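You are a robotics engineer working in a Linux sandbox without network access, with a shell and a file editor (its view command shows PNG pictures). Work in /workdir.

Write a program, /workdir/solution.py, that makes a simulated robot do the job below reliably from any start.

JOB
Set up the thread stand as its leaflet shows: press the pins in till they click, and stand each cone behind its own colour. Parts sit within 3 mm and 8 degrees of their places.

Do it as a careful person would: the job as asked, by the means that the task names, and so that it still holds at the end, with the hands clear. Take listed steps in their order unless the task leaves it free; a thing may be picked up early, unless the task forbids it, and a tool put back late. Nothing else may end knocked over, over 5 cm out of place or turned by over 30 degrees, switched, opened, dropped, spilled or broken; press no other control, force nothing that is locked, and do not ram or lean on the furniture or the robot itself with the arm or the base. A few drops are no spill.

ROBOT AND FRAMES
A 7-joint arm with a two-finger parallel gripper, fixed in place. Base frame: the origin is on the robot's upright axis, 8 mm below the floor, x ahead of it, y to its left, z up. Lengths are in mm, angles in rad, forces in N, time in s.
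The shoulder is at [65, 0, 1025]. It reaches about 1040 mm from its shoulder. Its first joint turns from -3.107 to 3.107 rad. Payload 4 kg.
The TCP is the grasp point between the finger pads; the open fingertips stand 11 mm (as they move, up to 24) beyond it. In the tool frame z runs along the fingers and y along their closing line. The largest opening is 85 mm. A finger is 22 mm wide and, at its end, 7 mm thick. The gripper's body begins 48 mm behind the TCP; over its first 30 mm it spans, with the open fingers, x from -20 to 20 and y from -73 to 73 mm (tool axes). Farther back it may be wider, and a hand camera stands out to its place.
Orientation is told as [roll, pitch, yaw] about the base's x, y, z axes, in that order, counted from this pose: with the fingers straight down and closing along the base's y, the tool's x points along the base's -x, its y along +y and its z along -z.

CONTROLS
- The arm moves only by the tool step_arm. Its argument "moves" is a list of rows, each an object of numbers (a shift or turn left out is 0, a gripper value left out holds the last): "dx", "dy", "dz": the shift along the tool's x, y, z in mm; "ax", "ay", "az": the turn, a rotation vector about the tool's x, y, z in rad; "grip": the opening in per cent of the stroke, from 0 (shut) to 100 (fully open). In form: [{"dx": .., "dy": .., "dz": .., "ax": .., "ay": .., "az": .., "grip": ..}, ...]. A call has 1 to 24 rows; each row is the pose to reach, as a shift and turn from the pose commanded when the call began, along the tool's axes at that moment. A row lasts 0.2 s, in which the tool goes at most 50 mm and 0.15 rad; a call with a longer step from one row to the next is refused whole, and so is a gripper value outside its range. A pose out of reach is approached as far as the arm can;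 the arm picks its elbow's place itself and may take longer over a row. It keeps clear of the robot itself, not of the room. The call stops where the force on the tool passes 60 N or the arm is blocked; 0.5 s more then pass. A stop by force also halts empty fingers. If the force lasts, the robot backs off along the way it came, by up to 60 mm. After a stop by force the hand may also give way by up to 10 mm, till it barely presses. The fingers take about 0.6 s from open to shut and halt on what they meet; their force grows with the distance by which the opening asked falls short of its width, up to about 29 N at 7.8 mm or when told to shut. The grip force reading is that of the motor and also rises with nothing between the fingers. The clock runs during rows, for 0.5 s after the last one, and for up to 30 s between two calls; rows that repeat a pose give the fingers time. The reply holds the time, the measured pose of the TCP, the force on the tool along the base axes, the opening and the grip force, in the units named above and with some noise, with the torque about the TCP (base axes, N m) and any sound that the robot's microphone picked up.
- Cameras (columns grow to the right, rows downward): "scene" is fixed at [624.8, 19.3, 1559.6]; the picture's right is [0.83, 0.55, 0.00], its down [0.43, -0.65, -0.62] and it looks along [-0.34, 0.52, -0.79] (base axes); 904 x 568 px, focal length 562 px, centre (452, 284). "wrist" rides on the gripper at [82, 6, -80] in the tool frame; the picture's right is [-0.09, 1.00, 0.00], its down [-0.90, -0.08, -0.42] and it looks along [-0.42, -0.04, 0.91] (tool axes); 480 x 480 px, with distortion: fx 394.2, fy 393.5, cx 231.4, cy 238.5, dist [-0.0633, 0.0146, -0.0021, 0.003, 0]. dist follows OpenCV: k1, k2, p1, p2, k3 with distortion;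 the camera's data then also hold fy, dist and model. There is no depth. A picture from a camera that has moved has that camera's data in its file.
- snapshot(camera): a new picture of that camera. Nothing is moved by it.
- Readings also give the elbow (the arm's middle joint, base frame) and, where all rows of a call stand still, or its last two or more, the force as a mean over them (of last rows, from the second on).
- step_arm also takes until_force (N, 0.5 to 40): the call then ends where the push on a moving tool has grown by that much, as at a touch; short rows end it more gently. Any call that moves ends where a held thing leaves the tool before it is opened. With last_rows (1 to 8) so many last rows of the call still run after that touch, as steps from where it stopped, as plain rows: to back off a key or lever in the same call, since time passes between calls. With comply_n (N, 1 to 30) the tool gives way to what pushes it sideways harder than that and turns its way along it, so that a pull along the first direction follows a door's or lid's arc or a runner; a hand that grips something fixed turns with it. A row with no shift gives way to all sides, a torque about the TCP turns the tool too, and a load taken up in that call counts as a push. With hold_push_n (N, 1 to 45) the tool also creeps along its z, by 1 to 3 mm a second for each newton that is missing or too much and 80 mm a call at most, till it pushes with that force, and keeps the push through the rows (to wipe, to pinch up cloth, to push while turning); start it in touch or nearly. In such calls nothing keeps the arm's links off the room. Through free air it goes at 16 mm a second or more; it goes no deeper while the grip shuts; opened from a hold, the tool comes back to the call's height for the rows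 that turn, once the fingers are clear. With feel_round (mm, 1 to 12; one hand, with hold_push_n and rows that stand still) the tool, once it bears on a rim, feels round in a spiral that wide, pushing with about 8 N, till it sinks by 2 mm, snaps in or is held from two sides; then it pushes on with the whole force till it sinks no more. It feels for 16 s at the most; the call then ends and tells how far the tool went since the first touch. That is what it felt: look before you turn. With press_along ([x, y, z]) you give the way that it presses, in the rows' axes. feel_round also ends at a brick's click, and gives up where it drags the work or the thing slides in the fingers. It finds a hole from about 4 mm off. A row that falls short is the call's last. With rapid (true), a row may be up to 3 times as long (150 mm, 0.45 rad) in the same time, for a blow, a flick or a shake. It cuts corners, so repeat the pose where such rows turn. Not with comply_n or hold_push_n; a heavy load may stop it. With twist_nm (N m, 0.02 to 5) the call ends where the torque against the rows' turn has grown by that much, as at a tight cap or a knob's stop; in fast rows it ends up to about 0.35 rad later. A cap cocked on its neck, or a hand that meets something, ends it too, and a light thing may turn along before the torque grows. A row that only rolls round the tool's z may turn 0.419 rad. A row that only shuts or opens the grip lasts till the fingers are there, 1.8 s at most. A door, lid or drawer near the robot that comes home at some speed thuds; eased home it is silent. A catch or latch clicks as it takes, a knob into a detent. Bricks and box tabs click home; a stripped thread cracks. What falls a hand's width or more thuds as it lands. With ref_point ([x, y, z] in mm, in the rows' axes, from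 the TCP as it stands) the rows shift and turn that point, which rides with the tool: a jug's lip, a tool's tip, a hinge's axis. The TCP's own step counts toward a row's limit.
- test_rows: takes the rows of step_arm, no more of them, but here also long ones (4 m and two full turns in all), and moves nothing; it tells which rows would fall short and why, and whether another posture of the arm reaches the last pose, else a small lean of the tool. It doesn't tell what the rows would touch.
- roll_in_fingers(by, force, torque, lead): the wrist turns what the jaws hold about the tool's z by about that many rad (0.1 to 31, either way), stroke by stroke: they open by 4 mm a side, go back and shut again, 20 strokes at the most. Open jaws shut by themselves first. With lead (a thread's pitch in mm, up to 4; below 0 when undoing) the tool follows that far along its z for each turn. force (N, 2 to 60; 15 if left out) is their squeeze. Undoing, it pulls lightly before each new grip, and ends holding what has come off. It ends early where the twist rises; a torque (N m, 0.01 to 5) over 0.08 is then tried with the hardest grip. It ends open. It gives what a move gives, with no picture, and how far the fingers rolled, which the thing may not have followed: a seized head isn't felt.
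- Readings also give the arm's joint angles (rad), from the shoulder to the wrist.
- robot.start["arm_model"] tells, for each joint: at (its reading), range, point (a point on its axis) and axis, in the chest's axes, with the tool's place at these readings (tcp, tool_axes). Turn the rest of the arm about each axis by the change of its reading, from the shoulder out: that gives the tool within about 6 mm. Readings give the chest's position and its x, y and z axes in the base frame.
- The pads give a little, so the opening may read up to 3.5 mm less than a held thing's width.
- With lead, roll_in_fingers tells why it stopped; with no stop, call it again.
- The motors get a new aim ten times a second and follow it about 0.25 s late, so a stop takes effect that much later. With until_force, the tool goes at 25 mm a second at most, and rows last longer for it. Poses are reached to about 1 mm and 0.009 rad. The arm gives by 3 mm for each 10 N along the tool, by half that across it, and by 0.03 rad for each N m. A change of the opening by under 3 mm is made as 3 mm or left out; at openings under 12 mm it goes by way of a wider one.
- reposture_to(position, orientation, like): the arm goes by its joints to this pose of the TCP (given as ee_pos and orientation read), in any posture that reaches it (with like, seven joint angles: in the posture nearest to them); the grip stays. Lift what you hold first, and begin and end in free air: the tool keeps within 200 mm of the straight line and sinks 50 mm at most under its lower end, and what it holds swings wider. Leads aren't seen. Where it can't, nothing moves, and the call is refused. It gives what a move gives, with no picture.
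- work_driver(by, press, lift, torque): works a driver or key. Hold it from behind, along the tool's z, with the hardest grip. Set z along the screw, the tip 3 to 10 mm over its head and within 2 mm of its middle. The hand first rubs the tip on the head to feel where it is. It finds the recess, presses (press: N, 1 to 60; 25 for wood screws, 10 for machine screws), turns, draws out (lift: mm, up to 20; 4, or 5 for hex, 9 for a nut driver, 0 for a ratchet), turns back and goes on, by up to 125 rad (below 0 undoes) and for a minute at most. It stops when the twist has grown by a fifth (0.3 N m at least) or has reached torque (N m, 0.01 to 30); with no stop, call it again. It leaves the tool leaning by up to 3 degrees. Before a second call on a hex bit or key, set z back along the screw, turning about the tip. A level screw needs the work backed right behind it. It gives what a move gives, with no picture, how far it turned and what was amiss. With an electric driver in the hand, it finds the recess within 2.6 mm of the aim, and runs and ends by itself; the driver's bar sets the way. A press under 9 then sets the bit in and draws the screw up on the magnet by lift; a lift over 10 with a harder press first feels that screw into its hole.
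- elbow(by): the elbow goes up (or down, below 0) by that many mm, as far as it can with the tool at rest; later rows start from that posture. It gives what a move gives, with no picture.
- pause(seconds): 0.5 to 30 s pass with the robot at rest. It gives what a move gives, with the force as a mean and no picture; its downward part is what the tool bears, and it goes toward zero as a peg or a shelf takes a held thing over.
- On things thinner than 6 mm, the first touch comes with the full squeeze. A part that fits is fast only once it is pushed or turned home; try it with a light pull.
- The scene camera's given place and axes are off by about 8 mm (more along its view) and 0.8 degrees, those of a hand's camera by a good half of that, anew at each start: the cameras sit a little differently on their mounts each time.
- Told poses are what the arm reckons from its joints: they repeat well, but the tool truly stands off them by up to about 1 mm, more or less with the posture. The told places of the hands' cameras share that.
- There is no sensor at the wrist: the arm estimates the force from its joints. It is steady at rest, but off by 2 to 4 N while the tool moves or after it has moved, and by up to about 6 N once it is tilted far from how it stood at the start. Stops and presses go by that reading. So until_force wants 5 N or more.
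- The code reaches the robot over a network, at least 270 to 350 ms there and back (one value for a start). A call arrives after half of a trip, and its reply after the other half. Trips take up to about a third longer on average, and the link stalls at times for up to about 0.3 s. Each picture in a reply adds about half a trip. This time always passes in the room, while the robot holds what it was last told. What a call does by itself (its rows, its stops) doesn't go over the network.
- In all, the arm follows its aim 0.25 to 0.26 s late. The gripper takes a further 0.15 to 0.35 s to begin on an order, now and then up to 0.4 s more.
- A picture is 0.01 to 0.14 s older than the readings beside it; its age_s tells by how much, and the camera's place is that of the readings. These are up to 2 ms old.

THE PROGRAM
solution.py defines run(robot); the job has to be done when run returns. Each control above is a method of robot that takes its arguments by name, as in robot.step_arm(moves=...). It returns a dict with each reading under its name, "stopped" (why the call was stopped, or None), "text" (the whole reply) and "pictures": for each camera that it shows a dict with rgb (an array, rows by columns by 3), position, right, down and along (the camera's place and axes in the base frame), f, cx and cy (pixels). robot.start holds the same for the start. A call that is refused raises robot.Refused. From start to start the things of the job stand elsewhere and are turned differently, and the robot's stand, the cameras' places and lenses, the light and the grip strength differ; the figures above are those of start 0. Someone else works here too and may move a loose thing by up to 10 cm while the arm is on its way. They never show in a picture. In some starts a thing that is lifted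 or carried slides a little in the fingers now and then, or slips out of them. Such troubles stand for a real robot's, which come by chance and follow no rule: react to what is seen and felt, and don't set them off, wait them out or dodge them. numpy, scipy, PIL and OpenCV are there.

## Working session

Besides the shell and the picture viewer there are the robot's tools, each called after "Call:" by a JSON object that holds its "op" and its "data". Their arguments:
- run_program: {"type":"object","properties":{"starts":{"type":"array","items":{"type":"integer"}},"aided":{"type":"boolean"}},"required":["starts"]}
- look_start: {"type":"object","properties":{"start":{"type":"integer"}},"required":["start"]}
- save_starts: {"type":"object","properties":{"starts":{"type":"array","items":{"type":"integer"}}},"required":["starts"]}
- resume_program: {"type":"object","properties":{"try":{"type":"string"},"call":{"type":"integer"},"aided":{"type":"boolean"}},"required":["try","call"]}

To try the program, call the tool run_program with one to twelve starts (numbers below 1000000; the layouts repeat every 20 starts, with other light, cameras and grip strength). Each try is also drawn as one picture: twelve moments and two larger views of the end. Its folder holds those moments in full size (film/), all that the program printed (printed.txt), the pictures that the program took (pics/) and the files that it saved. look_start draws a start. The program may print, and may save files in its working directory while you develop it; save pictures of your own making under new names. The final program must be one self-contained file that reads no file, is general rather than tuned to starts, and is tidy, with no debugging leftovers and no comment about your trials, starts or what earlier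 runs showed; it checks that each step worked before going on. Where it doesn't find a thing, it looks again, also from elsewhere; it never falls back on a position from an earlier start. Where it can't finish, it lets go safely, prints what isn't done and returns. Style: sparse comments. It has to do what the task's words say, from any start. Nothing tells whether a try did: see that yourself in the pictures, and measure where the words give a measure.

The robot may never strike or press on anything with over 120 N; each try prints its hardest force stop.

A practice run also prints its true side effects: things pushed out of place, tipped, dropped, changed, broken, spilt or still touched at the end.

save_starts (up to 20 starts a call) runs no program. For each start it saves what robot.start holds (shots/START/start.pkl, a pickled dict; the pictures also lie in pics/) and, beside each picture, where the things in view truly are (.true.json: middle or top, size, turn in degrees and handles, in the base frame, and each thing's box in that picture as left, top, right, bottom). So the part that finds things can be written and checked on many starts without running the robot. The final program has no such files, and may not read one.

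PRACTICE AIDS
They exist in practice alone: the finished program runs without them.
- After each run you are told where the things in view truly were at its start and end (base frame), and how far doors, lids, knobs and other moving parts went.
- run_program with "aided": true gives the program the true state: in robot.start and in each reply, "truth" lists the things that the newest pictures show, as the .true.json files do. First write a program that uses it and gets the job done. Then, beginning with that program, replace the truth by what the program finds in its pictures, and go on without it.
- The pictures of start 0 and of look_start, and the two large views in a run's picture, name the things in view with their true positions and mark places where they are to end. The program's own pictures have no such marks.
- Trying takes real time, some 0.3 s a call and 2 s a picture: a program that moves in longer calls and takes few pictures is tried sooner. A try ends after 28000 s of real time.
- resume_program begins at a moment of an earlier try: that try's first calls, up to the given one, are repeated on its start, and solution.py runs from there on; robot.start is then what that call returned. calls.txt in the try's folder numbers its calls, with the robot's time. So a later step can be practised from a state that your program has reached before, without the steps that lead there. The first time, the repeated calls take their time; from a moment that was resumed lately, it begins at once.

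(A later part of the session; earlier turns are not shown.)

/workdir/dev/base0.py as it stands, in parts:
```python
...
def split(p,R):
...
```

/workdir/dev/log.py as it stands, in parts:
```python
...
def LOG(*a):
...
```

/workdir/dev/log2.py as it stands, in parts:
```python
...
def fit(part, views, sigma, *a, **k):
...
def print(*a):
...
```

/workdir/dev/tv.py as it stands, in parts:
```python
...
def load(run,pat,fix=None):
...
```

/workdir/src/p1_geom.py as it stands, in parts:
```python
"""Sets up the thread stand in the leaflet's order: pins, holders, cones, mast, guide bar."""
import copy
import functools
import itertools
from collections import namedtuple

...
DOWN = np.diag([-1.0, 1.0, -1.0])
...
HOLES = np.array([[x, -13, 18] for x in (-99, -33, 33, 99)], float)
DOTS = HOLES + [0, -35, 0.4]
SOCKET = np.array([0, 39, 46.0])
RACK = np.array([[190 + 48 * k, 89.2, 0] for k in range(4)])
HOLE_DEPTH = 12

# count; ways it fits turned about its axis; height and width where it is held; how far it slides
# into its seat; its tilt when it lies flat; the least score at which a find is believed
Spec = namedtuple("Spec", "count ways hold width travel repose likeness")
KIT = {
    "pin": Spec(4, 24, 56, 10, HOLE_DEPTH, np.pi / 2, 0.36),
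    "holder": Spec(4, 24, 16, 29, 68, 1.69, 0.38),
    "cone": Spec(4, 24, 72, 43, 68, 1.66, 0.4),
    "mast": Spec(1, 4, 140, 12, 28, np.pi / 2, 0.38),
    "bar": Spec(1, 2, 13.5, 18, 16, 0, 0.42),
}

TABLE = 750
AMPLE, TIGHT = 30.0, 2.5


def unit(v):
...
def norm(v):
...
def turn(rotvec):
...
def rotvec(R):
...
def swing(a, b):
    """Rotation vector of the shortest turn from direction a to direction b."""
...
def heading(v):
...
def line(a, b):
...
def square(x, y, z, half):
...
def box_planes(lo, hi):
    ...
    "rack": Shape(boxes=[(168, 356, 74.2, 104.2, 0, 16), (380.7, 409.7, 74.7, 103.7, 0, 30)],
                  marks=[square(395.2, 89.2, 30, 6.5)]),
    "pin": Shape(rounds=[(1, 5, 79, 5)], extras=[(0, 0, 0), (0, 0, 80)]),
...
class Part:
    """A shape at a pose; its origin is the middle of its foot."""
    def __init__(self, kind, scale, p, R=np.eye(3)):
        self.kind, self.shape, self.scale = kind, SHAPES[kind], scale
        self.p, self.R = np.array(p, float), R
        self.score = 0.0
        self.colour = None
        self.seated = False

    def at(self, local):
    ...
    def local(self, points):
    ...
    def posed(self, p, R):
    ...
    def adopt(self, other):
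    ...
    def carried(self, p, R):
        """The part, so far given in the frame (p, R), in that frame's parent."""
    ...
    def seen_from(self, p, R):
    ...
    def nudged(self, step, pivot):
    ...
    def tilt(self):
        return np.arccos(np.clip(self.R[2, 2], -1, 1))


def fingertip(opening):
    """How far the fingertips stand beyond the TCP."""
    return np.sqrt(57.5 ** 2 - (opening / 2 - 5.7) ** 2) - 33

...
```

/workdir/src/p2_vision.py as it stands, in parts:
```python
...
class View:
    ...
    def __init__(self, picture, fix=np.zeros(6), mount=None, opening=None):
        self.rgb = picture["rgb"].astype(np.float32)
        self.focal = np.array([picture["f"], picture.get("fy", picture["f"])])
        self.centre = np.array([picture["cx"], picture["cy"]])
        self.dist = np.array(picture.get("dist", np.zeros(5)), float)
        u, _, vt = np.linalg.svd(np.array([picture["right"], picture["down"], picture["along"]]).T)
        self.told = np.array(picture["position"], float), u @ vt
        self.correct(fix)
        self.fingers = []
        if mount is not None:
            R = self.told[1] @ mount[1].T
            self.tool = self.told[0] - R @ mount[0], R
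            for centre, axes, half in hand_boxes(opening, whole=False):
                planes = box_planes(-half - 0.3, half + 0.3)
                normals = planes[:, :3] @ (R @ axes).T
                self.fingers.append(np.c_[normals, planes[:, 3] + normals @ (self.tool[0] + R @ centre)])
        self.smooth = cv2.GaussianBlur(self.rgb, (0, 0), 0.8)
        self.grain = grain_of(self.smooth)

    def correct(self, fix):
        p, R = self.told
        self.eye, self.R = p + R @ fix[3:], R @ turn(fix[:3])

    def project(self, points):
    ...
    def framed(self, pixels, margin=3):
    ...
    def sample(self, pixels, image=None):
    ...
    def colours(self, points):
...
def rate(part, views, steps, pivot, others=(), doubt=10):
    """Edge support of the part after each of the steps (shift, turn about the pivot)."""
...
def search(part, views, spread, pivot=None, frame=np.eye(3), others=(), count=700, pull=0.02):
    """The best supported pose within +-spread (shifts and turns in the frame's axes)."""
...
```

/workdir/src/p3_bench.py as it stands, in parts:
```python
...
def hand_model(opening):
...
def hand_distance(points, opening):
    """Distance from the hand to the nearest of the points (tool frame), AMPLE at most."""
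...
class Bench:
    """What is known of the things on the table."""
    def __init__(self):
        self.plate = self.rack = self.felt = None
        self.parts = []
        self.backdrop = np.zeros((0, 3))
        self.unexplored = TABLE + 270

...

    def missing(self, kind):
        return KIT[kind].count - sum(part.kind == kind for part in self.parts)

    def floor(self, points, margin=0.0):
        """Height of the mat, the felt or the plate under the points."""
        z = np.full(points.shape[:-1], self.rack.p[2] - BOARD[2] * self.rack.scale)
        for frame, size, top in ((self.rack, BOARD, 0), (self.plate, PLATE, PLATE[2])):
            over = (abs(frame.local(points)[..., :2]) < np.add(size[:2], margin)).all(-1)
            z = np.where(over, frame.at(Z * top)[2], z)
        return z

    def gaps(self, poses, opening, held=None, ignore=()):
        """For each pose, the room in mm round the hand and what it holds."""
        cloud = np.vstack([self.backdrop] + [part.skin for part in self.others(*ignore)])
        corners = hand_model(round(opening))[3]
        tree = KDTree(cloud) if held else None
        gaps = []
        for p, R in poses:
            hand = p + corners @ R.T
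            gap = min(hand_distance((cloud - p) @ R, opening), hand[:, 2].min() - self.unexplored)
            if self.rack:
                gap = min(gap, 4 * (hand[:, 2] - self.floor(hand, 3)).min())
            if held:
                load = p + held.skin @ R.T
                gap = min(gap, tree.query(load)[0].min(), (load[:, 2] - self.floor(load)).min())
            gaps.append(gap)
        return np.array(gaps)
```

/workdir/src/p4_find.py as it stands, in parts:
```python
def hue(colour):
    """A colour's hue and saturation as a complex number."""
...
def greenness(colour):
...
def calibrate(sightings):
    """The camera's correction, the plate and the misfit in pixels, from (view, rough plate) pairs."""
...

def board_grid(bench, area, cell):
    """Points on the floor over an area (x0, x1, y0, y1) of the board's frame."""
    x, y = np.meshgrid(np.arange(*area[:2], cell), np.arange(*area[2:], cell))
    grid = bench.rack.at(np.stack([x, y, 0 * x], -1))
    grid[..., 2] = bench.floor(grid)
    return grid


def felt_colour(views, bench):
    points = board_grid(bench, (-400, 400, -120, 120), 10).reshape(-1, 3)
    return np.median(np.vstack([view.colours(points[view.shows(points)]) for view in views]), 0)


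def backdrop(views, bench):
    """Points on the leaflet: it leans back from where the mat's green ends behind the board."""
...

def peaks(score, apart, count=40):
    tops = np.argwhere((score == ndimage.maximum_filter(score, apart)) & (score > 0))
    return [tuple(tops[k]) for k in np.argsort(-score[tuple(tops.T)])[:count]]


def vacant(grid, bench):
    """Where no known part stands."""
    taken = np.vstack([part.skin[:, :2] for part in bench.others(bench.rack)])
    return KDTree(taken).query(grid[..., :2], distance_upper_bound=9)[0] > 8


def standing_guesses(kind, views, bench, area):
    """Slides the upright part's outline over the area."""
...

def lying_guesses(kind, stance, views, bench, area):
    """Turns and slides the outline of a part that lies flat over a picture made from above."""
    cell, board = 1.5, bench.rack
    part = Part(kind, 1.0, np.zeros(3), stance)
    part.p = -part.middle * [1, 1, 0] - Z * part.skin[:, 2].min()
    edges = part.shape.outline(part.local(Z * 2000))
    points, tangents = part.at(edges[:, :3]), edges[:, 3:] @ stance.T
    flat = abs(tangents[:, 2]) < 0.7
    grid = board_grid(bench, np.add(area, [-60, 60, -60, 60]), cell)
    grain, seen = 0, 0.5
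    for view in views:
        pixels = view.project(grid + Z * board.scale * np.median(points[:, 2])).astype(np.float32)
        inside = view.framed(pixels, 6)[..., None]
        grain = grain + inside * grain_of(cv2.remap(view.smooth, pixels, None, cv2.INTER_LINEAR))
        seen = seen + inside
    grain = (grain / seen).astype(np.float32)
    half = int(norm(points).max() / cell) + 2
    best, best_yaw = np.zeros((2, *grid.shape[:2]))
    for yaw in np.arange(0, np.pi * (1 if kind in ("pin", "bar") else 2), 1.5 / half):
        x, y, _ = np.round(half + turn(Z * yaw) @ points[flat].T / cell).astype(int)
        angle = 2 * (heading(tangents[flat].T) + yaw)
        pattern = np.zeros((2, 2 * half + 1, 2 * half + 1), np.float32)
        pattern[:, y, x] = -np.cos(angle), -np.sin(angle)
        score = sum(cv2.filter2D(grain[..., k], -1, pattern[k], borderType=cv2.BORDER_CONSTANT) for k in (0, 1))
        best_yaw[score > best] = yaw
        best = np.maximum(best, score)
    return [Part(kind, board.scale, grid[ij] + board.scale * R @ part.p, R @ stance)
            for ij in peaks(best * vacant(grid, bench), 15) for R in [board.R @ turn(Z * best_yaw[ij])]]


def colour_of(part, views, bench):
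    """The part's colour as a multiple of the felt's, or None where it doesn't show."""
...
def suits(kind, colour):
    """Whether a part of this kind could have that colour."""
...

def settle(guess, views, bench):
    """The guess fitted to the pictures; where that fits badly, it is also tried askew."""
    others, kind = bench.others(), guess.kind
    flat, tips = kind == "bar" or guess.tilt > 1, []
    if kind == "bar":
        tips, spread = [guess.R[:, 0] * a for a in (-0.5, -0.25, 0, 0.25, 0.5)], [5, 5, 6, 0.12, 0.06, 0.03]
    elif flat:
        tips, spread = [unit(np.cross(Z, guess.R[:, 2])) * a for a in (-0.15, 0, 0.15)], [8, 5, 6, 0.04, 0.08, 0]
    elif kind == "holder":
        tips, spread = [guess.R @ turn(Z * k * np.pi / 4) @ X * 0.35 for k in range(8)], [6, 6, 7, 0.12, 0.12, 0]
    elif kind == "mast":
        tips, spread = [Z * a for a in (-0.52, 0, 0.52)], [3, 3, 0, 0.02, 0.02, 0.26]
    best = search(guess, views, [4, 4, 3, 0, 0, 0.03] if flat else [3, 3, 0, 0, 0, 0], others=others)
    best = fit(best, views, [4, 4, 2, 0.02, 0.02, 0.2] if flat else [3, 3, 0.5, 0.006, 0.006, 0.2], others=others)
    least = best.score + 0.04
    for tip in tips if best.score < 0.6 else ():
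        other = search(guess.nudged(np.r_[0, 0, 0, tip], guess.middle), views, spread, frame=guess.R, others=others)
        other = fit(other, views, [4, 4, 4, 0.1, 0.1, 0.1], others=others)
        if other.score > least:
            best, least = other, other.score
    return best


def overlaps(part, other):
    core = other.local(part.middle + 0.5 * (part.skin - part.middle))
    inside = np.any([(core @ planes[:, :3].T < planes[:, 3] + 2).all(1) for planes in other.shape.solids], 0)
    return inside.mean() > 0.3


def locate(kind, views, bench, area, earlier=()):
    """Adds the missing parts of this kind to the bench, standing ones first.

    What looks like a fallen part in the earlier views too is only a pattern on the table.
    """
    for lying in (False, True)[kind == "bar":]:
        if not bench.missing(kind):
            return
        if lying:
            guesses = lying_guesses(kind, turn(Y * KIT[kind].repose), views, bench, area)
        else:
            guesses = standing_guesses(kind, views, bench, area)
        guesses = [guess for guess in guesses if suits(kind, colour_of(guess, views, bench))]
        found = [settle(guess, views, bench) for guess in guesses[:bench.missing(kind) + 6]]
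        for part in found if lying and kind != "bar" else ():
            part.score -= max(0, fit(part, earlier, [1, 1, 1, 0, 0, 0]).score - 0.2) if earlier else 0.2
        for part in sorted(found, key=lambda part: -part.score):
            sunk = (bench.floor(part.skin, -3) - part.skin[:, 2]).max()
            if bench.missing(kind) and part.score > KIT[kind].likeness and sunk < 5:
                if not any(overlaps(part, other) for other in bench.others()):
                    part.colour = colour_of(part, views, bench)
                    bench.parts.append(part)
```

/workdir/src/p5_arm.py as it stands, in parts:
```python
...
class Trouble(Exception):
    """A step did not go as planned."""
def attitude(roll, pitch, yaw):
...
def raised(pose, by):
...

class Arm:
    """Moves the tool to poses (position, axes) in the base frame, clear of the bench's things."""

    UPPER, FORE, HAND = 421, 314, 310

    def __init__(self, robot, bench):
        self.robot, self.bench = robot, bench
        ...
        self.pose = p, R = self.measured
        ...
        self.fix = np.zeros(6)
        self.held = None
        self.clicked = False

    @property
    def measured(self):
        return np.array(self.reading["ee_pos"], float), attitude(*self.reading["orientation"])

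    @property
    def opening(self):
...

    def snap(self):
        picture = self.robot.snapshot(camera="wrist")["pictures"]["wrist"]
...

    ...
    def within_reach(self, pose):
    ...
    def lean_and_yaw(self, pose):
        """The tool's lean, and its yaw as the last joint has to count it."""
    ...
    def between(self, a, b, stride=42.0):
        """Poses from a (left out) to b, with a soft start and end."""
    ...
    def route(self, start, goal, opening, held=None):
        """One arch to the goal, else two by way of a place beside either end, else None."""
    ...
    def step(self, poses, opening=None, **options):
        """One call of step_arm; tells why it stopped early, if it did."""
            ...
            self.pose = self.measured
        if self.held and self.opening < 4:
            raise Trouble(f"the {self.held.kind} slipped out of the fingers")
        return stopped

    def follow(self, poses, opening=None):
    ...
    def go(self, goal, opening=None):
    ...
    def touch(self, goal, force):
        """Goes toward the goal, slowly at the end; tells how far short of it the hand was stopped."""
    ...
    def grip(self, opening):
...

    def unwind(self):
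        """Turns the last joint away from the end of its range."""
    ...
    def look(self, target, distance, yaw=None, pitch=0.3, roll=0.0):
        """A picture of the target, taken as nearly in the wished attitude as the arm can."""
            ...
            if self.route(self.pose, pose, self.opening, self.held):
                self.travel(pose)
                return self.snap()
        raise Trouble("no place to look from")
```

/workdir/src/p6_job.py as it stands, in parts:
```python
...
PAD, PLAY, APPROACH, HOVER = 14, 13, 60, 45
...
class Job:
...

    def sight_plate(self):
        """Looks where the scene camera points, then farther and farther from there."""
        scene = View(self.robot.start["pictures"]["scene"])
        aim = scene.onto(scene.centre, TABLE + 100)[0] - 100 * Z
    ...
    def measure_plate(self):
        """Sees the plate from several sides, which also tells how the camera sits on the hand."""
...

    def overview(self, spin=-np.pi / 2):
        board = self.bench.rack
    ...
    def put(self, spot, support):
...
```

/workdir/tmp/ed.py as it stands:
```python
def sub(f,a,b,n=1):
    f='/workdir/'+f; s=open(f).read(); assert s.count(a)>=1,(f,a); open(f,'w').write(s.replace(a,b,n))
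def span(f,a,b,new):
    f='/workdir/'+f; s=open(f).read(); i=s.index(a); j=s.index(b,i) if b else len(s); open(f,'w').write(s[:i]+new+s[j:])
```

```bash
cd /workdir/dev && cat > u8.py <<'E'
from tv import *
V=load('015_start35','v053*')[0]; p,R=V.tool; h=V.held.carried(p,R)
t=[t for t in V.truth if 'bar' in t['name']][0]; print(t,h.scale)
best=None
for sgn in (1,-1):
    g=h.nudged(np.r_[0,0,0,h.R[:,0]*sgn*np.pi/2],h.at([0,0,7.5]))
    g=search(g,[V],[3,2,6,0,0.05,0],g.at([0,0,7]),R); g=fit(g,[V],[3,3,3,.05,.05,.05],frame=R); print(sgn,g.score,g.middle)
    if best is None or norm(g.middle-t['centre'])<norm(best.middle-t['centre']): best=g
x,z=np.meshgrid(np.arange(-50,50,0.1),np.arange(32,-4,-0.1))
im=V.sample(V.project(best.at(np.stack([x,0*x,z],-1))))[...,::-1].astype('u1').copy()
for zz in range(0,32,5): cv2.line(im,(0,320-zz*10),(1000,320-zz*10),(0,0,255),1)
for xx in (-33,33): cv2.line(im,(500+xx*10,0),(500+xx*10,360),(0,0,255),1)
cv2.imwrite('/workdir/tmp/a.png',im)
E
python u8.py
```

```text
{'name': 'guide bar', 'centre': [243.0, 510.0, 998.0], 'size': [200.0, 17.0, 25.0], 'yaw': -39.0, 'tilt': 85, 'foot_top_z': [988.0, 1007.0]} 0.9261412340446363
1 0.4283619410330438 [242.01 511.37 994.85]
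-1 0.3870917662913014 [234.43 503.2  994.41]
```

View /workdir/tmp/a.png

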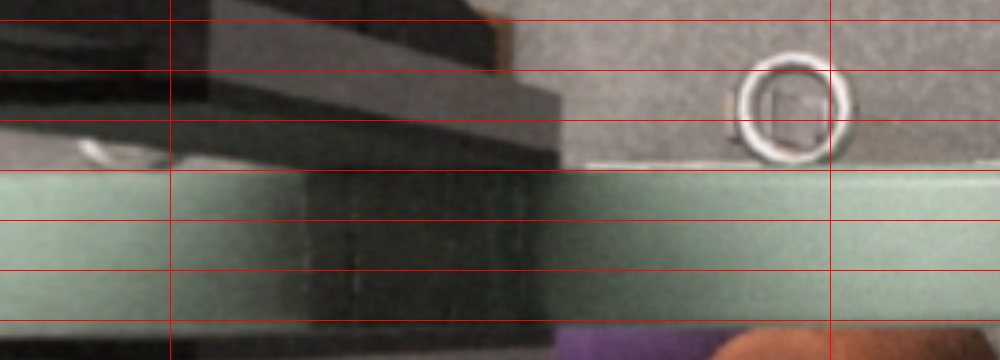

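```bash
cd /workdir && cp -r src tmp/src_v1 && python - <<'E'
import sys; sys.path.insert(0,'/workdir/tmp')
from ed import *
f='src/p1_geom.py'
span(f,'RACK = np.array','TABLE = 750','''RACK = np.array([[190 + 48 * k, 89.2, 0] for k in range(4)])
BLOCK = np.array([395.2, 89.2, 0])

# where it belongs; where it is stored; ways it fits turned about its axis; height at which it is
# held; how far it slides into its seat; its tilt when it lies flat; least score of a true find
Spec = namedtuple("Spec", "seats stores ways hold travel repose likeness")
KIT = {
    "pin": Spec(HOLES - 12 * Z, RACK, 24, 56, 12, np.pi / 2, 0.33),
    "holder": Spec(HOLES, [], 24, 16, 68, 1.69, 0.38),
    "cone": Spec(HOLES, [], 24, 72, 68, 1.66, 0.38),
    "mast": Spec([SOCKET - 28 * Z], [BLOCK], 4, 140, 28, np.pi / 2, 0.38),
    "bar": Spec([SOCKET + 142 * Z], [], 2, 13.5, 16, 0, 0.45),
}

''')
sub(f,'''        self.seated = False
''','''        self.seat = None
''')
sub(f,'''    @property
    def middle(self):''','''    def turned(self, by):
        return self.nudged(np.r_[0, 0, 0, by], self.middle)

    @property
    def middle(self):''')
sub(f,'''np.clip(self.R[2, 2], -1, 1))
''','''np.clip(self.R[2, 2], -1, 1))

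    @property
    def lying(self):
        return abs(self.R[2, 2]) < 0.7
''')
sub(f,'square(395.2, 89.2, 30, 6.5)','square(*BLOCK[:2], 30, 6.5)')

f='src/p2_vision.py'
span(f,'                planes = box_planes(-half - 0.3','        self.smooth','''                self.block(box_planes(-half - 0.3, half + 0.3), self.tool[0] + R @ centre, R @ axes)
''')
sub(f,'''    def correct(self, fix):''','''    def block(self, planes, p, R):
        normals = planes[:, :3] @ R.T
        self.in_the_way.append(np.c_[normals, planes[:, 3] + normals @ p])

    def correct(self, fix):''')
sub(f,'self.fingers','self.in_the_way',9)

f='src/p3_bench.py'
span(f,'    def missing(self','    def floor(self','''    def missing(self, kind):
        return len(KIT[kind].seats) - sum(part.kind == kind for part in [*self.parts, self.held] if part)

    def seat(self, kind, k):
        """A part as it stands when it is on its k-th seat."""
        return Part(kind, self.plate.scale, self.plate.at(KIT[kind].seats[k]), self.plate.R)

    def seated(self, kind, k):
        return next((part for part in self.parts if (part.kind, part.seat) == (kind, k)), None)

    def loose(self):
        return [part for part in self.parts if part.seat is None]

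    def move_plate(self, seen):
        for part in self.parts:
            if part.seat is not None:
                part.adopt(part.seen_from(self.plate.p, self.plate.R).carried(seen.p, seen.R))
        self.plate.adopt(seen)

''')
sub(f,'self.plate = self.rack = self.felt = None','self.plate = self.rack = self.felt = self.held = None')
sub(f,'''    def gaps(self''','''    def grid(self, area, cell):
        """Points on the floor over an area (x0, x1, y0, y1) of the board's frame."""
        x, y = np.meshgrid(np.arange(*area[:2], cell), np.arange(*area[2:], cell))
        points = self.rack.at(np.stack([x, y, 0 * x], -1))
        points[..., 2] = self.floor(points)
        return points

    def rested(self, part):
        """The part raised or lowered till it touches the floor."""
        return part.posed(part.p + Z * (self.floor(part.skin, -2) - part.skin[:, 2]).max(), part.R)

    def clearing(self, part):
        """The roomiest place on the felt, rather near the plate."""
        spots = self.grid((-380, 381, -60, 61), 10).reshape(-1, 3)
        spots = spots[spots[:, 2] < self.rack.p[2] + 1]
        taken = np.vstack([other.skin[:, :2] for other in self.others(part)])
        room = np.minimum(KDTree(taken).query(spots[:, :2])[0], 115)
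        return spots[np.argmax(room - 0.03 * norm(spots - self.plate.p))]

    def gaps(self''')

f='src/p4_find.py'
span(f,'def board_grid','def felt_colour','')
sub(f,'board_grid(bench, ','bench.grid(',9)
span(f,'    grid = bench.grid((-450, 451, 146','def peaks','''    grid = bench.grid((-450, 451, 146, 400), 2)[:, ::4]
    green = np.any([view.framed(view.project(grid)) & (greenness(view.colours(grid) / bench.felt) > 0.04)
                    for view in views], 0)
    covered = ndimage.binary_opening(~green, np.ones((5, 13)))
    covered[-1] = True
    rows = []
    for height in np.r_[0:30:6, 30:265:18]:
        first = ndimage.minimum_filter1d(covered.argmax(0), 1 + 2 * int(height / 30 + 0.7))
        rows.append(grid[first, np.arange(len(first))] + height * (Z + 0.55 * bench.rack.R[:, 1]))
    return np.vstack(rows)


''')
sub(f,'''    taken = np.vstack([part.skin[:, :2] for part in bench.others(bench.rack)])
''','''    taken = np.vstack([bench.plate.at([SOCKET])] + [part.skin for part in bench.parts])[:, :2]
''')
sub(f,'def lying_guesses(kind, stance, views, bench, area):','def lying_guesses(kind, tilt, views, bench, area):')
sub(f,'    cell, board = 1.5, bench.rack\n','    cell, board, stance = 1.5, bench.rack, turn(Y * tilt)\n')
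span(f,'def settle(','def overlaps','''def settle(guess, views, bench, enough=0.6):
    """The guess fitted to the pictures; unless that fits well enough, it is also tried askew."""
    others, kind = bench.others(guess), guess.kind
    tips, spread = [], None
    if kind == "bar":
        tips, spread = [guess.R[:, 0] * a for a in (-0.5, -0.25, 0, 0.25, 0.5)], [5, 5, 6, 0.12, 0.06, 0.03]
    elif guess.lying:
        side, slope = unit(np.cross(Z, guess.R[:, 2])), KIT[kind].repose - guess.tilt
        tips = [rotvec(turn(Z * yaw) @ turn(side * (slope + a))) for yaw in (0, np.pi) for a in (-0.2, 0, 0.2)]
        spread = [8, 5, 8, 0.05, 0.12, 0]
    elif kind == "holder":
        tips = [guess.R @ turn(Z * k * np.pi / 4) @ X * 0.35 for k in range(8)] + [guess.R[:, 0] * np.pi]
        spread = [6, 6, 7, 0.12, 0.12, 0]
    elif kind == "mast":
        tips, spread = [Z * a for a in (-0.52, 0, 0.52)], [3, 3, 0, 0.02, 0.02, 0.26]
    if kind == "bar" or guess.tilt > 0.1:
        best = search(guess, views, [4, 4, 3, 0, 0, 0.03], others=others)
        best = fit(best, views, [4, 4, 2, 0.02, 0.02, 0.2], others=others)
    else:
        best = search(guess, views, [3, 3, 0, 0, 0, 0], others=others)
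        best = fit(best, views, [3, 3, 0.5, 0.006, 0.006, 0.2], others=others)
    least = best.score + (0 if guess.tilt > 0.1 else 0.04)
    for tip in tips if best.score < enough else ():
        other = bench.rested(guess.turned(tip)) if guess.lying else guess.turned(tip)
        other = search(other, views, spread, frame=guess.R, others=others)
        other = fit(other, views, [4, 4, 4, 0.1, 0.1, 0.1], others=others)
        if other.score > least:
            best, least = other, other.score
    return best


def on_seat(seat, views, others):
    """The part as it shows on this seat, at any height of its travel."""
    half = KIT[seat.kind].travel / 2
    higher = search(seat.posed(seat.p + Z * half, seat.R), views, [1, 1, half, 0.03, 0.03, 0], others=others)
    home = search(seat, views, [1, 1, 1, 0.03, 0.03, 0], seat.p, others=others)
    higher, home = (fit(part, views, [0.5, 0.5, 2, 0.02, 0.02, 0.03], part.p, others=others) for part in (higher, home))
    return higher if higher.score > home.score + 0.05 else home


''')
span(f,'def locate(',None,'''def finds(kind, views, bench, area, fallen=False, earlier=()):
    """What could be a missing part of this kind, the likeliest first.

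    What shows just so in the earlier views is more likely a pattern on the table.
    """
    groups = [] if kind == "bar" else [standing_guesses(kind, views, bench, area)]
    if fallen or kind == "bar":
        groups.append(lying_guesses(kind, KIT[kind].repose, views, bench, area))
    found = []
    for guesses in groups:
        guesses = [guess for guess in guesses if suits(kind, colour_of(guess, views, bench))]
        found += [settle(guess, views, bench) for guess in guesses[:bench.missing(kind) + 6]]
    found = [part for part in found if bench.rested(part).p[2] < part.p[2] + 5]
    for part in found if earlier else ():
        part.score -= 0.5 * max(0, fit(part, earlier, [1, 1, 1, 0, 0, 0]).score - 0.2)
    return sorted(found, key=lambda part: -part.score)
''')

f='src/p5_arm.py'
sub(f,'''class Arm:''','''def backed(pose, by):
    """The pose drawn back as steeply as the plane of the pads allows."""
    y = pose[1][:, 1]
    return pose[0] + by * unit(Z - y[2] * y), pose[1]


class Arm:''')
sub(f,'        self.held = None\n','')
sub(f,'''        if self.held and self.opening < 4:
            raise Trouble(f"the {self.held.kind} slipped out of the fingers")
''','''        if self.held and (self.opening < 4 or "left the tool" in str(stopped)):
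            kind, self.bench.held = self.held.kind, None
            raise Trouble(f"the {kind} slipped out of the fingers")
''')
sub(f,'''    def snap(self):''','''    @property
    def held(self):
        return self.bench.held

    def snap(self):''')
sub(f,'''    def unwind(self):''','''    def rise(self, by):
        self.follow([self.within_reach(pose) for pose in self.between(self.pose, backed(self.pose, by), 15)])

    def unwind(self):''')
sub(f,'''                self.travel(pose)
                return self.snap()
''','''                self.travel(pose)
                view = self.snap()
                if self.held:
                    load = self.held.carried(*view.tool)
                    for planes in load.shape.solids:
                        view.block(planes, load.p, load.R)
                return view
''')
E
rm src/p6_job.py; sed -i 's/p\[1-6\]/p[1-8]/' mk.sh dev/tv.py
python - <<'E'
s=open('/workdir/tmp/src_v1/p6_job.py').read()
a=s.index('    def sight_plate'); b=s.index('    def overview')
open('/workdir/src/p6_eyes.py','w').write('''

# Where to look (x, y in the board's frame), and the hand's yaw against the board in quarter turns.
OVERVIEW = ((-300, 0, 1), (-140, 30, 1), (20, 0, 1), (170, 40, 1), (300, -40, 1), (410, 40, 1), (370, 70, 2))
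CROSSWISE = ((420, -40, 0.2), (250, 60, 0.2), (80, -60, 0.2), (-90, 60, 0.2), (-280, 0, 1.8), (-60, -40, 2), (120, 60, 2))
OUTSKIRTS = ((540, -60, 1), (500, 200, 1), (280, 240, 1), (40, 240, 1), (-200, 240, 1), (-430, 180, 1), (-500, -60, 1))
NEAR, WIDE = (-500, 540, -210, 260), (-660, 680, -260, 430)
FAINT = 0.27


class Eyes:
    """Finds the things with the hand's camera and keeps the bench up to date."""

    def __init__(self, arm):
        self.arm, self.bench = arm, arm.bench
        self.dots, self.first_views = None, ()

'''+s[a:b].replace('self.robot.start','self.arm.robot.start')+'''    def sweep(self, places):
        board, views = self.bench.rack, []
        self.bench.unexplored = board.p[2] + 190
        for x, y, quarters in places:
            with contextlib.suppress(Trouble):
                views.append(self.arm.look(board.at([x, y, 0]), 400, heading(board.R[:, 0]) - quarters * np.pi / 2))
        self.bench.unexplored = 0
        if not views:
            raise Trouble("the table cannot be looked over")
        return views

    def enter(self, part, views):
        """Adds the part to the bench if it is missing and the find can be believed."""
        bench = self.bench
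        part.colour = colour_of(part, views, bench)
        if bench.missing(part.kind) and part.score > KIT[part.kind].likeness and part.colour is not None:
            if not any(overlaps(part, other) for other in bench.others()):
                bench.parts.append(part)

    def stored(self, kind, views):
        rack = self.bench.rack
        return [settle(Part(kind, rack.scale, rack.at(spot), rack.R), views, self.bench) for spot in KIT[kind].stores]

    def survey(self):
        arm, bench = self.arm, self.bench
        close_views = self.measure_plate()
        views = self.sweep(OVERVIEW)
        arm.fix, bench.plate, _ = calibrate([(view, bench.plate) for view in close_views + views])
        bench.rack = Part("rack", bench.plate.scale, bench.plate.p, bench.plate.R)
        bench.felt = felt_colour(views, bench)
        bench.backdrop = backdrop(views, bench)
        self.dots = np.median([view.colours(bench.plate.at(DOTS)) for view in close_views], 0) / bench.felt
        for pin in self.stored("pin", views):
            self.enter(pin, views)
        for kind in ("cone", "holder", "bar", "mast"):
            for part in finds(kind, views, bench, NEAR):
                self.enter(part, views)
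        for part in bench.loose():
            part.adopt(max(part, settle(part, views, bench), key=lambda find: find.score))
        if any(map(bench.missing, KIT)):
            self.seek()
        self.first_views = views

    def inspect(self, find):
        """The find as it shows from three sides close by, and these views."""
        yaw = heading(find.p - self.arm.shoulder) - np.pi
        distance = 210 + norm(find.skin - find.middle).max()
        views = []
        for spin in (1.4, 0, -1.4):
            with contextlib.suppress(Trouble):
                views.append(self.arm.look(find.middle, distance, yaw + spin, pitch=0.1))
        return settle(find, views, self.bench, enough=1), views

    def refresh(self, views):
        """Follows what has shifted a little and forgets what is gone."""
        bench = self.bench
        if not self.check_plate(views):
            x, y, _ = bench.rack.local(bench.plate.p)
            shifts = bench.grid((x - 130, x + 130, y - 130, y + 130), 2).reshape(-1, 3) - bench.plate.p
            steps = np.c_[shifts * [1, 1, 0], 0 * shifts]
            plate = bench.plate.nudged(steps[rate(bench.plate, views, steps, bench.plate.p).argmax()], bench.plate.p)
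            bench.move_plate(search(plate, views, [20, 20, 0, 0, 0, 0.25], count=8000))
            self.check_plate(views)
        for part in bench.loose():
            part.adopt(settle(part, views, bench))
            if part.score < KIT[part.kind].likeness:
                bench.parts.remove(part)

    def seek(self):
        """Looks over the table, then from other sides and farther out, till every part is found."""
        bench, views = self.bench, []
        for places, area in ((OVERVIEW, NEAR), (CROSSWISE, NEAR), (OUTSKIRTS, WIDE)):
            views += self.sweep(places)
            self.refresh(views)
            bench.backdrop = backdrop([*self.first_views, *views], bench)
            for kind in filter(bench.missing, KIT):
                seats = [bench.seat(kind, k) for k in range(len(KIT[kind].seats))]
                found = finds(kind, views, bench, area, True, self.first_views) + self.stored(kind, views)
                found += [on_seat(seat, views, bench.others()) for seat in seats]
                for find in sorted(found, key=lambda find: -find.score)[:bench.missing(kind) + 2]:
                    new = not any(overlaps(find, other) for other in bench.others())
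                    if bench.missing(kind) and new and find.score > FAINT:
                        self.enter(*self.inspect(find))
            if not any(map(bench.missing, KIT)):
                return

    def check_plate(self, views, *in_the_way):
        plate, others = self.bench.plate, [*self.bench.parts, *in_the_way]
        seen = search(plate, views, [4, 4, 0, 0, 0, 0.02], others=others)
        seen = fit(seen, views, [2, 2, 0, 0, 0, 0.005], others=others, prior=plate)
        if seen.score > 0.45:
            self.bench.move_plate(seen)
        return seen.score > 0.45

    def check_loose(self, part):
        """The part as it shows under the open fingers."""
        view, others = self.arm.snap(), self.bench.others(part)
        lean = 0.004 if part.tilt < 0.1 else 0.03
        seen = search(part, [view], [6, 6, 0, 0, 0, 0.1 * part.lying], others=others)
        seen = fit(seen, [view], [3, 3, 0.5, lean, lean, 0.05], others=others, prior=part)
        if seen.score < FAINT:
            raise Trouble(f"the {part.kind} is not where it was")
        return seen

    def check_held(self, view):
        """The held part as it shows; where it has slid in the fingers, that is noted."""
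        p, R = view.tool
        part, pivot = self.bench.held.carried(p, R), p + PAD * R[:, 2]
        kept = fit(part, [view], [0.8, 0.5, 0.4, 0.005, 0.015, 0.005], pivot, R)
        slid = search(part, [view], [6, 0, 12, 0, 0.35, 0], pivot, R, count=2500)
        slid = fit(slid, [view], [1, 0.5, 5, 0.005, 0.08, 0.005], pivot, R, prior=part)
        moved = norm(view.project(slid.skin) - view.project(part.skin)).max()
        if slid.score < kept.score + 0.04 or moved < 4.5:
            return kept
        self.bench.held = slid.seen_from(p, R)
        return slid

    def check_seated(self, kind, k, views):
        """The part on this seat if it sits well there, else None."""
        seat = self.bench.seat(kind, k)
        seen = on_seat(seat, views, self.bench.others(self.bench.seated(kind, k)))
        return seen if seen.score > FAINT and norm(seen.middle - seat.middle) < 3 and seen.tilt < 0.1 else None
''')
E
cat > src/p7_plan.py <<'E'


Grasp = namedtuple("Grasp", "cost pose width opening")
LEANS = np.radians([0, 8, -8, 15, -15, 22, -22, 30, -30, 42, -42, 55, -55])


def turns(part):
    """The part's axes, in each of the ways that it can be turned about its own z."""
    ways = KIT[part.kind].ways
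    level = np.arctan2(part.R[2, 1], part.R[2, 0]) if ways > 4 and part.tilt > 0.1 else 0
    return [part.R @ turn(Z * (level + 2 * np.pi * k / ways)) for k in range(ways)]


def between_pads(held):
    """The part (tool frame) as the closing fingers square and centre it."""
    axes = [Q[:, 1] for Q in turns(held)] + [held.R[:, 2], -held.R[:, 2]]
    across = max(axes, key=lambda axis: axis[1])
    if KIT[held.kind].ways > 4 and abs(held.R[1, 2]) < 0.7:
        across = unit(Y - held.R[1, 2] * held.R[:, 2])
    held = held.nudged(np.r_[0, 0, 0, swing(across, Y)], PAD * Z)
    return held.posed(held.p - held.middle * Y, held.R)


def holds(part):
    """Ways to take the part: a cost, the closing line and the point between the pads."""
    height = part.shape.height
    spots = [(0, Z * KIT[part.kind].hold)]
    if part.kind == "bar":
        spots += [(3, spots[0][1] + X * x) for x in (-66, 66)]
    elif part.lying:
        spots = [(cost, Z * share * height) for cost, share in ((0, 0.52), (0.2, 0.72), (0.6, 0.3))]
    ways = [(cost, Q[:, 1], part.at(spot)) for cost, spot in spots for Q in turns(part)]
    if part.lying and part.kind in ("pin", "holder"):
        side = unit(np.cross(Z, part.R[:, 2]))
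        ways += [(1 + abs(x) / 20, sign * part.R[:, 2], part.middle + x * side) for sign in (1, -1) for x in (0, 8, -8)]
    return [way for way in ways if abs(way[1][2]) < 0.6]


class Planner:
    """Chooses how to take a part so that the hand has room both there and where it goes."""

    def __init__(self, arm):
        self.arm, self.bench = arm, arm.bench

    def awkwardness(self, pose):
        lean = self.arm.lean_and_yaw(pose)
        return 0.75 * norm(lean[:3]) ** 2 + 0.06 * norm(lean - self.arm.lean_and_yaw(self.arm.pose))

    def effort(self, pose, width, opening, part, rise):
        """How hard it is on joints and room to come down to this pose from that far above."""
        strain = max(self.arm.strain(pose), self.arm.strain(backed(pose, rise)))
        if strain > 0.95:
            return np.inf
        gap = self.bench.gaps([pose], width, ignore=[part])[0]
        if gap > TIGHT:
            column = [backed(pose, h) for h in (0, 12, 25, 40, APPROACH)]
            column += [raised(column[-1], h) for h in (25, 55, 90, 130)]
            gap = min(gap, *self.bench.gaps(column, opening, ignore=[part]))
        return strain ** 2 + 5 * max(0, 1 - gap / 16) ** 3 if gap > TIGHT + 0.5 else np.inf

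    def grasps(self, part):
        for cost, y, point in holds(part):
            down, skin = unit(y[2] * y - Z), part.skin - point
            width = 2 * abs(skin[norm(np.cross(skin, y)) < 14] @ y).max()
            pads = hand_model(round(width))[3][:16]
            for lean in LEANS:
                R = np.array([np.cross(y, down), y, down]).T @ turn(Y * lean)
                p = point - min(PAD, fingertip(width) - 7) * R[:, 2]
                tips = p + pads @ R.T
                lift = max(0, (1 if part.lying else 2.5) - (tips[:, 2] - self.bench.floor(tips, 3)).min())
                depth = point[2] - lift - tips[:, 2].reshape(2, 8).min(1).max()
                for play in (15, 8) if depth > 2.8 else ():
                    pose = p + Z * lift, R
                    extra = self.awkwardness(pose) + 0.5 * (play < 10) + 0.15 * max(0, 7 - depth)
                    yield Grasp(cost + extra, pose, width, min(width + play, 85))

    def best_put(self, held, goal, width, part=None):
        """The cost and the tool's pose for setting what is held on the goal."""
        rise = HOVER + KIT[goal.kind].travel * (not goal.lying)
        poses = [(goal.p - R @ held.p, R) for Q in turns(goal) for R in [Q @ held.R.T]]
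        costs = [self.awkwardness(pose) + self.effort(pose, width, min(width + PLAY, 85), part, rise) for pose in poses]
        return min(costs), poses[np.argmin(costs)]

    def best_grasp(self, part, goal, instead_of=None):
        """The easiest grasp that also suits the goal; its cost is infinite where there is none."""
        best, puts, itself = Grasp(np.inf, None, 0, 0), {}, instead_of or part
        for grasp in sorted(self.grasps(part), key=lambda grasp: grasp.cost):
            held = part.seen_from(*grasp.pose)
            alike = tuple(np.r_[held.p, 50 * held.R[:, 2]].round())
            if grasp.cost + puts.get(alike, 0) >= best.cost or hand_distance(held.skin, grasp.opening) < 2:
                continue
            cost = grasp.cost + self.effort(*grasp[1:], itself, APPROACH)
            if cost < best.cost and alike not in puts:
                puts[alike] = self.best_put(held, goal, grasp.width, itself)[0]
            if cost + puts.get(alike, 0) < best.cost:
                best = grasp._replace(cost=cost + puts[alike])
        return best

    def rests(self, part):
        """Ways to set the part down in the open."""
        spot, spec = self.bench.clearing(part), KIT[part.kind]
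        stances = [turn(Z * k * np.pi / 4) @ turn(Y * spec.repose) for k in range(8)]
        if part.kind in ("holder", "cone") or not part.lying:
            stances.append(np.eye(3))
        rests = [part.posed(spot, self.bench.rack.R @ R) for R in stances]
        rests = [self.bench.rested(rest.posed(2 * spot - rest.middle, rest.R)) for rest in rests]
        cloud = KDTree(np.vstack([other.skin for other in self.bench.others(part)]))
        return [rest.posed(rest.p + 2 * Z, rest.R) for rest in rests if cloud.query(rest.skin)[0].min() > 12]

    def plan(self, part, seat):
        """A grasp that leads to the seat, else a grasp and a place from which one will."""
        if part.kind == "pin" and part.lying:
            ends = part, part.turned(part.R[:, 1] * np.pi)
            part.adopt(min(ends, key=lambda pin: self.best_grasp(pin, seat, part).cost))
        grasp = self.best_grasp(part, seat)
        if grasp.cost < np.inf:
            return grasp, None
        onward = [(self.best_grasp(rest, seat, part).cost, rest) for rest in self.rests(part)]
        for cost, rest in sorted(onward, key=lambda choice: choice[0]):
            grasp = self.best_grasp(part, rest)
            if cost + grasp.cost < np.inf:
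                return grasp, rest
        raise Trouble(f"the hand cannot get at the {part.kind}")
E
cat > src/p8_job.py <<'E'


HOPS = [r * turn(Z * 2 * np.pi * k / n) @ X for r, n in ((0, 2), (0.9, 5), (1.8, 8)) for k in range(n)]
SUPPORTS = {"holder": "pin", "bar": "mast"}
PATIENCE = 8


class Job:
    def __init__(self, robot):
        self.bench = Bench()
        self.arm = Arm(robot, self.bench)
        self.eyes, self.planner = Eyes(self.arm), Planner(self.arm)

    def empty_seats(self):
        """The seats still to fill, in the leaflet's order; inner cones go before outer ones."""
        return [(kind, k) for kind, spec in KIT.items()
                for k in ((1, 2, 3, 0) if kind == "cone" else range(len(spec.seats))) if not self.bench.seated(kind, k)]

    def cones_by_dot(self):
        cones = [part for part in self.bench.parts if part.kind == "cone"]
        unlike = np.reshape([np.angle(hue(cone.colour) / hue(self.eyes.dots)) ** 2 for cone in cones], (-1, 4))
        return {k: cones[i] for i, k in zip(*linear_sum_assignment(unlike))}

    def choose(self):
        """The next part and its seat: first what has fallen on the plate, then what has most room."""
        bench, (kind, k) = self.bench, self.empty_seats()[0]
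        pairs = [(part, k) for part in bench.loose() if part.kind == kind]
        if kind == "cone":
            pairs = [(cone, k) for k, cone in self.cones_by_dot().items() if cone.seat is None]
        if not pairs:
            raise Trouble(f"a {kind} is missing")

        def crowding(part):
            return sum(1 / (1 + norm(part.p - other.p)) ** 2 for other in bench.parts if other is not part)

        return min(pairs, key=lambda pair: (bench.floor(pair[0].skin).max() < bench.plate.p[2] + 1,
                                            pair[1] != k, crowding(pair[0])))

    def pick(self, part, seat):
        """Takes the part; gives the place to set it down on if it can't go straight to the seat."""
        arm, bench = self.arm, self.bench
        for _ in range(3):
            grasp, rest = self.planner.plan(part, seat)
            arm.travel(backed(grasp.pose, APPROACH), grasp.opening)
            seen = self.eyes.check_loose(part)
            shift, Q = norm(seen.middle - part.middle), seen.R @ part.R.T
            pose = seen.p + Q @ (grasp.pose[0] - part.p), Q @ grasp.pose[1]
            part.adopt(seen)
            if shift < 2.5:
                break
        arm.go(backed(pose, APPROACH - 8))
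        if arm.touch(pose, 8) > 4:
            raise Trouble(f"the fingers met something on their way to the {part.kind}")
        arm.grip(0)
        if abs(arm.opening + 0.5 - grasp.width) > 1.5 + 0.06 * grasp.width:
            arm.grip(grasp.opening)
            raise Trouble(f"the fingers missed the {part.kind}")
        bench.parts.remove(part)
        bench.held = between_pads(part.seen_from(*arm.measured))
        arm.rise(45)
        return rest

    def release(self):
        self.bench.held = None
        self.arm.grip(self.arm.opening + PLAY)
        self.arm.rise(APPROACH + 15)

    def set_down(self, rests):
        """Puts the held part down in the easiest of these ways."""
        arm = self.arm
        self.eyes.check_held(arm.snap())
        puts = [(*self.planner.best_put(arm.held, rest, arm.opening), rest) for rest in rests]
        cost, pose, rest = min(puts, key=lambda put: put[0], default=(np.inf, None, None))
        if cost == np.inf:
            rest = arm.held.carried(*arm.pose)
            rest = self.bench.rested(rest.posed(self.bench.clearing(rest) + rest.p - rest.middle, rest.R))
            pose = rest.p - arm.pose[1] @ arm.held.p, arm.pose[1]
        arm.travel(raised(pose, HOVER))
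        arm.touch(raised(pose, -8), 6)
        self.bench.parts.append(self.bench.rested(rest))
        self.release()

    def line_up(self, k):
        """Holds the part over its seat and measures both; gives the tool at the mouth and at home."""
        arm, bench = self.arm, self.bench
        kind, travel = arm.held.kind, KIT[arm.held.kind].travel
        for _ in range(3):
            planned = arm.held
            cost, pose = self.planner.best_put(planned, bench.seat(kind, k), arm.opening)
            if cost == np.inf:
                raise Trouble(f"the {kind} cannot be brought to its seat as it is held")
            hover = raised(pose, travel + HOVER)
            if kind in ("mast", "bar") or kind == "holder" and planned.R[0, 2] > 0.2:
                # Straight above it, the part would hide its seat from the camera.
                hover = min([(hover[0] + d * hover[1][:, 1], hover[1]) for d in (22, -22)], key=arm.strain)
            arm.travel(hover)
            view = arm.snap()
            load = self.eyes.check_held(view)
            held = load.seen_from(*view.tool)
            if norm(held.skin - planned.skin).max() < 5:
                break
        if not self.eyes.check_plate([view], load):
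            self.eyes.seek()
            raise Trouble("the stand's base is not where it was")
        seat, support = bench.seat(kind, k), bench.seated(SUPPORTS.get(kind), k)
        mouth = seat.at(Z * travel)
        if support:
            others = bench.others(support) + [load]
            seen = search(support, [view], [0, 0, 0, 0.04, 0.04, 0], support.p, others=others)
            seen = fit(seen, [view], [0.5, 0.5, 0.15, 0.03, 0.03, 0.01], support.p, others=others, prior=support)
            mouth = seen.top if seen.score > FAINT else support.top
        R = pose[1] @ turn(swing(held.R[:, 2], planned.R[:, 2]))
        return [(foot - R @ held.p, R) for foot in (mouth, seat.p)]

    def press_in(self, k):
        arm = self.arm
        entry, _ = self.line_up(k)
        arm.go(raised(entry, 20))
        arm.go(raised(entry, 4))
        arm.clicked = False
        arm.step([arm.pose], hold_push_n=30, feel_round=4, press_along=(-arm.pose[1][2]).tolist())
        if not arm.clicked and arm.pose[0][2] > entry[0][2] - 5:
            raise Trouble("the pin did not find its hole")
        self.release()
        if not arm.clicked:
            self.press_home(k)

    def press_home(self, k):
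        """Presses a pin that stands in its hole with the shut fingertips."""
        arm, bench = self.arm, self.bench
        seat = bench.seat("pin", k)
        pin = on_seat(seat, [arm.snap()], bench.others())
        if pin.score < FAINT or pin.p[2] > seat.p[2] + 9:
            raise Trouble("the pin is not in its hole")
        bench.parts.append(pin)
        under = Part("pin", pin.scale, Z * (fingertip(0) + norm(pin.top - pin.p)), DOWN)
        _, pose = self.planner.best_put(under, seat, 0, pin)
        arm.travel(raised(pose, 50))
        arm.go(raised(pose, 20), 0)
        arm.touch(pose, 8)
        for force in (25, 36, 45):
            if not arm.clicked:
                arm.step([arm.pose] * 12, hold_push_n=force)
        proud = arm.pose[0][2] - pose[0][2]
        arm.rise(30)
        arm.grip(30)
        if not arm.clicked and proud > 2:
            raise Trouble("the pin does not click home")
        bench.parts.remove(pin)

    def slide_on(self, k):
        """Tries the mouth at the aim, then round it; a miss shifts things, so it looks anew each time."""
        arm = self.arm
        for offset in HOPS:
            (entry, R), (home, _) = self.line_up(k)
            arm.go((entry + offset + 20 * Z, R))
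            arm.go((entry + offset + 5 * Z, R))
            if arm.touch((entry + offset - 8 * Z, R), 6) < 3:
                if any(arm.touch((home + offset / 2 - 4 * Z, R), force) < 6.5 for force in (8, 12, 18)):
                    return self.release()
            arm.go((entry + offset + 15 * Z, R))
        raise Trouble(f"the {arm.held.kind} did not go onto its seat")

    def install(self, part, k):
        bench = self.bench
        rest = self.pick(part, bench.seat(part.kind, k))
        if rest:
            return self.set_down([rest])
        if part.kind == "pin":
            self.press_in(k)
        else:
            self.slide_on(k)
        clicked = part.kind == "pin" and self.arm.clicked
        if not (clicked or self.eyes.check_seated(part.kind, k, [self.arm.snap()])):
            _, views = self.eyes.inspect(bench.seat(part.kind, k))
            if not self.eyes.check_seated(part.kind, k, views):
                raise Trouble(f"the {part.kind} does not sit in its place")
        part.adopt(bench.seat(part.kind, k))
        part.seat = k
        bench.parts.append(part)

    def review(self):
        """Looks at all that still shows of the finished stand."""
        bench = self.bench
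        views = self.eyes.sweep(((-60, 0, 1), (60, 0, 1.6)))
        self.eyes.check_plate(views)
        for part in bench.parts:
            if part.kind in ("cone", "bar") and not self.eyes.check_seated(part.kind, part.seat, views):
                part.seat = None
                raise Trouble(f"the {part.kind} has left its place")

    def free_hand(self):
        """Backs off, and puts down whatever is held."""
        arm = self.arm
        arm.rise(APPROACH)
        if arm.held:
            self.set_down(self.planner.rests(arm.held.carried(*arm.pose)))

    def assemble(self):
        self.eyes.survey()
        tries, unsure = Counter(), False
        while self.empty_seats():
            left = len(self.empty_seats())
            tries[left] += 1
            if tries[left] > PATIENCE:
                raise Trouble("too many tries")
            try:
                if unsure:
                    self.free_hand()
                    self.eyes.seek()
                    unsure = False
                self.install(*self.choose())
                if not self.empty_seats():
                    self.review()
            except Trouble as trouble:
                print(f"Looking again: {trouble}.")
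                unsure = True


def run(robot):
    job = Job(robot)
    try:
        job.assemble()
        print("The thread stand is set up.")
    except (Trouble, robot.Refused) as trouble:
        with contextlib.suppress(Trouble, robot.Refused):
            job.free_hand()
        left = Counter(kind for kind, _ in job.empty_seats())
        print(f"Stopped: {trouble}. Not in place: " + ", ".join(f"{n} x {kind}" for kind, n in left.items()) + ".")
E
python - <<'E'
import sys; sys.path.insert(0,'/workdir/tmp')
from ed import *
f='src/p1_geom.py'
sub(f,'import copy','import contextlib\nimport copy')
sub(f,'from collections import namedtuple','from collections import Counter, namedtuple')
sub(f,'AMPLE, TIGHT = 30.0, 2.5\n','AMPLE, TIGHT = 30.0, 2.5\nPAD, PLAY, APPROACH, HOVER = 14, 13, 60, 45\n')
sub('src/p4_find.py','''def overlaps(part, other):
''','''def overlaps(part, other):
    if other.seat is not None and other.kind != part.kind and norm((part.p - other.p)[:2]) < 3:
        return False
''')
E
cat > dev/log2.py <<'E'
_fit = fit
def fit(part, views, sigma, *a, **k):
    r = _fit(part, views, sigma, *a, **k)
    n = sys._getframe(1).f_code.co_name
    if n not in ("settle", "finds", "<genexpr>"):
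        ref = k.get("prior") or part
        LOG("     fit", n, r.kind, "score %.2f" % r.score, "mid", r.middle, "dfoot", r.p - ref.p, "dtop", r.top - ref.top, "tilt %.1f" % np.degrees(r.tilt))
    return r
def truth_near(arm, part):
    T = [t for t in getattr(arm, "truth", None) or [] if part.kind in t["name"].split()[-1]]
    if T:
        t = min(T, key=lambda t: norm(part.middle - t["centre"]))
        return f"{t['centre']} tilt {t['tilt']} yaw {t['yaw']} truth-mine {t['centre'] - part.middle}"
def say(p): return f"{p.kind} {p.middle} s{p.score:.2f} tilt {np.degrees(p.tilt):.0f} axis {p.R[:, 2]}"
def wrap(cls, name, after=None, before=None):
    old = getattr(cls, name)
    def new(self, *a, **k):
        if before: before(self, *a, **k)
        r = old(self, *a, **k)
        if after: after(self, r, *a, **k)
        return r
    setattr(cls, name, new)
_on_seat = on_seat
def on_seat(seat, views, others):
    r = _on_seat(seat, views, others)
    n = sys._getframe(1).f_code.co_name
    if n != "seek": LOG("     fit", n, r.kind, "score %.2f" % r.score, "dmid", r.middle - seat.middle, "tilt %.1f" % np.degrees(r.tilt))
    return r
_hold = Eyes.check_held
def check_held(self, view):
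    h = self.arm.held
    r = _hold(self, view)
    g = r.seen_from(*view.tool)
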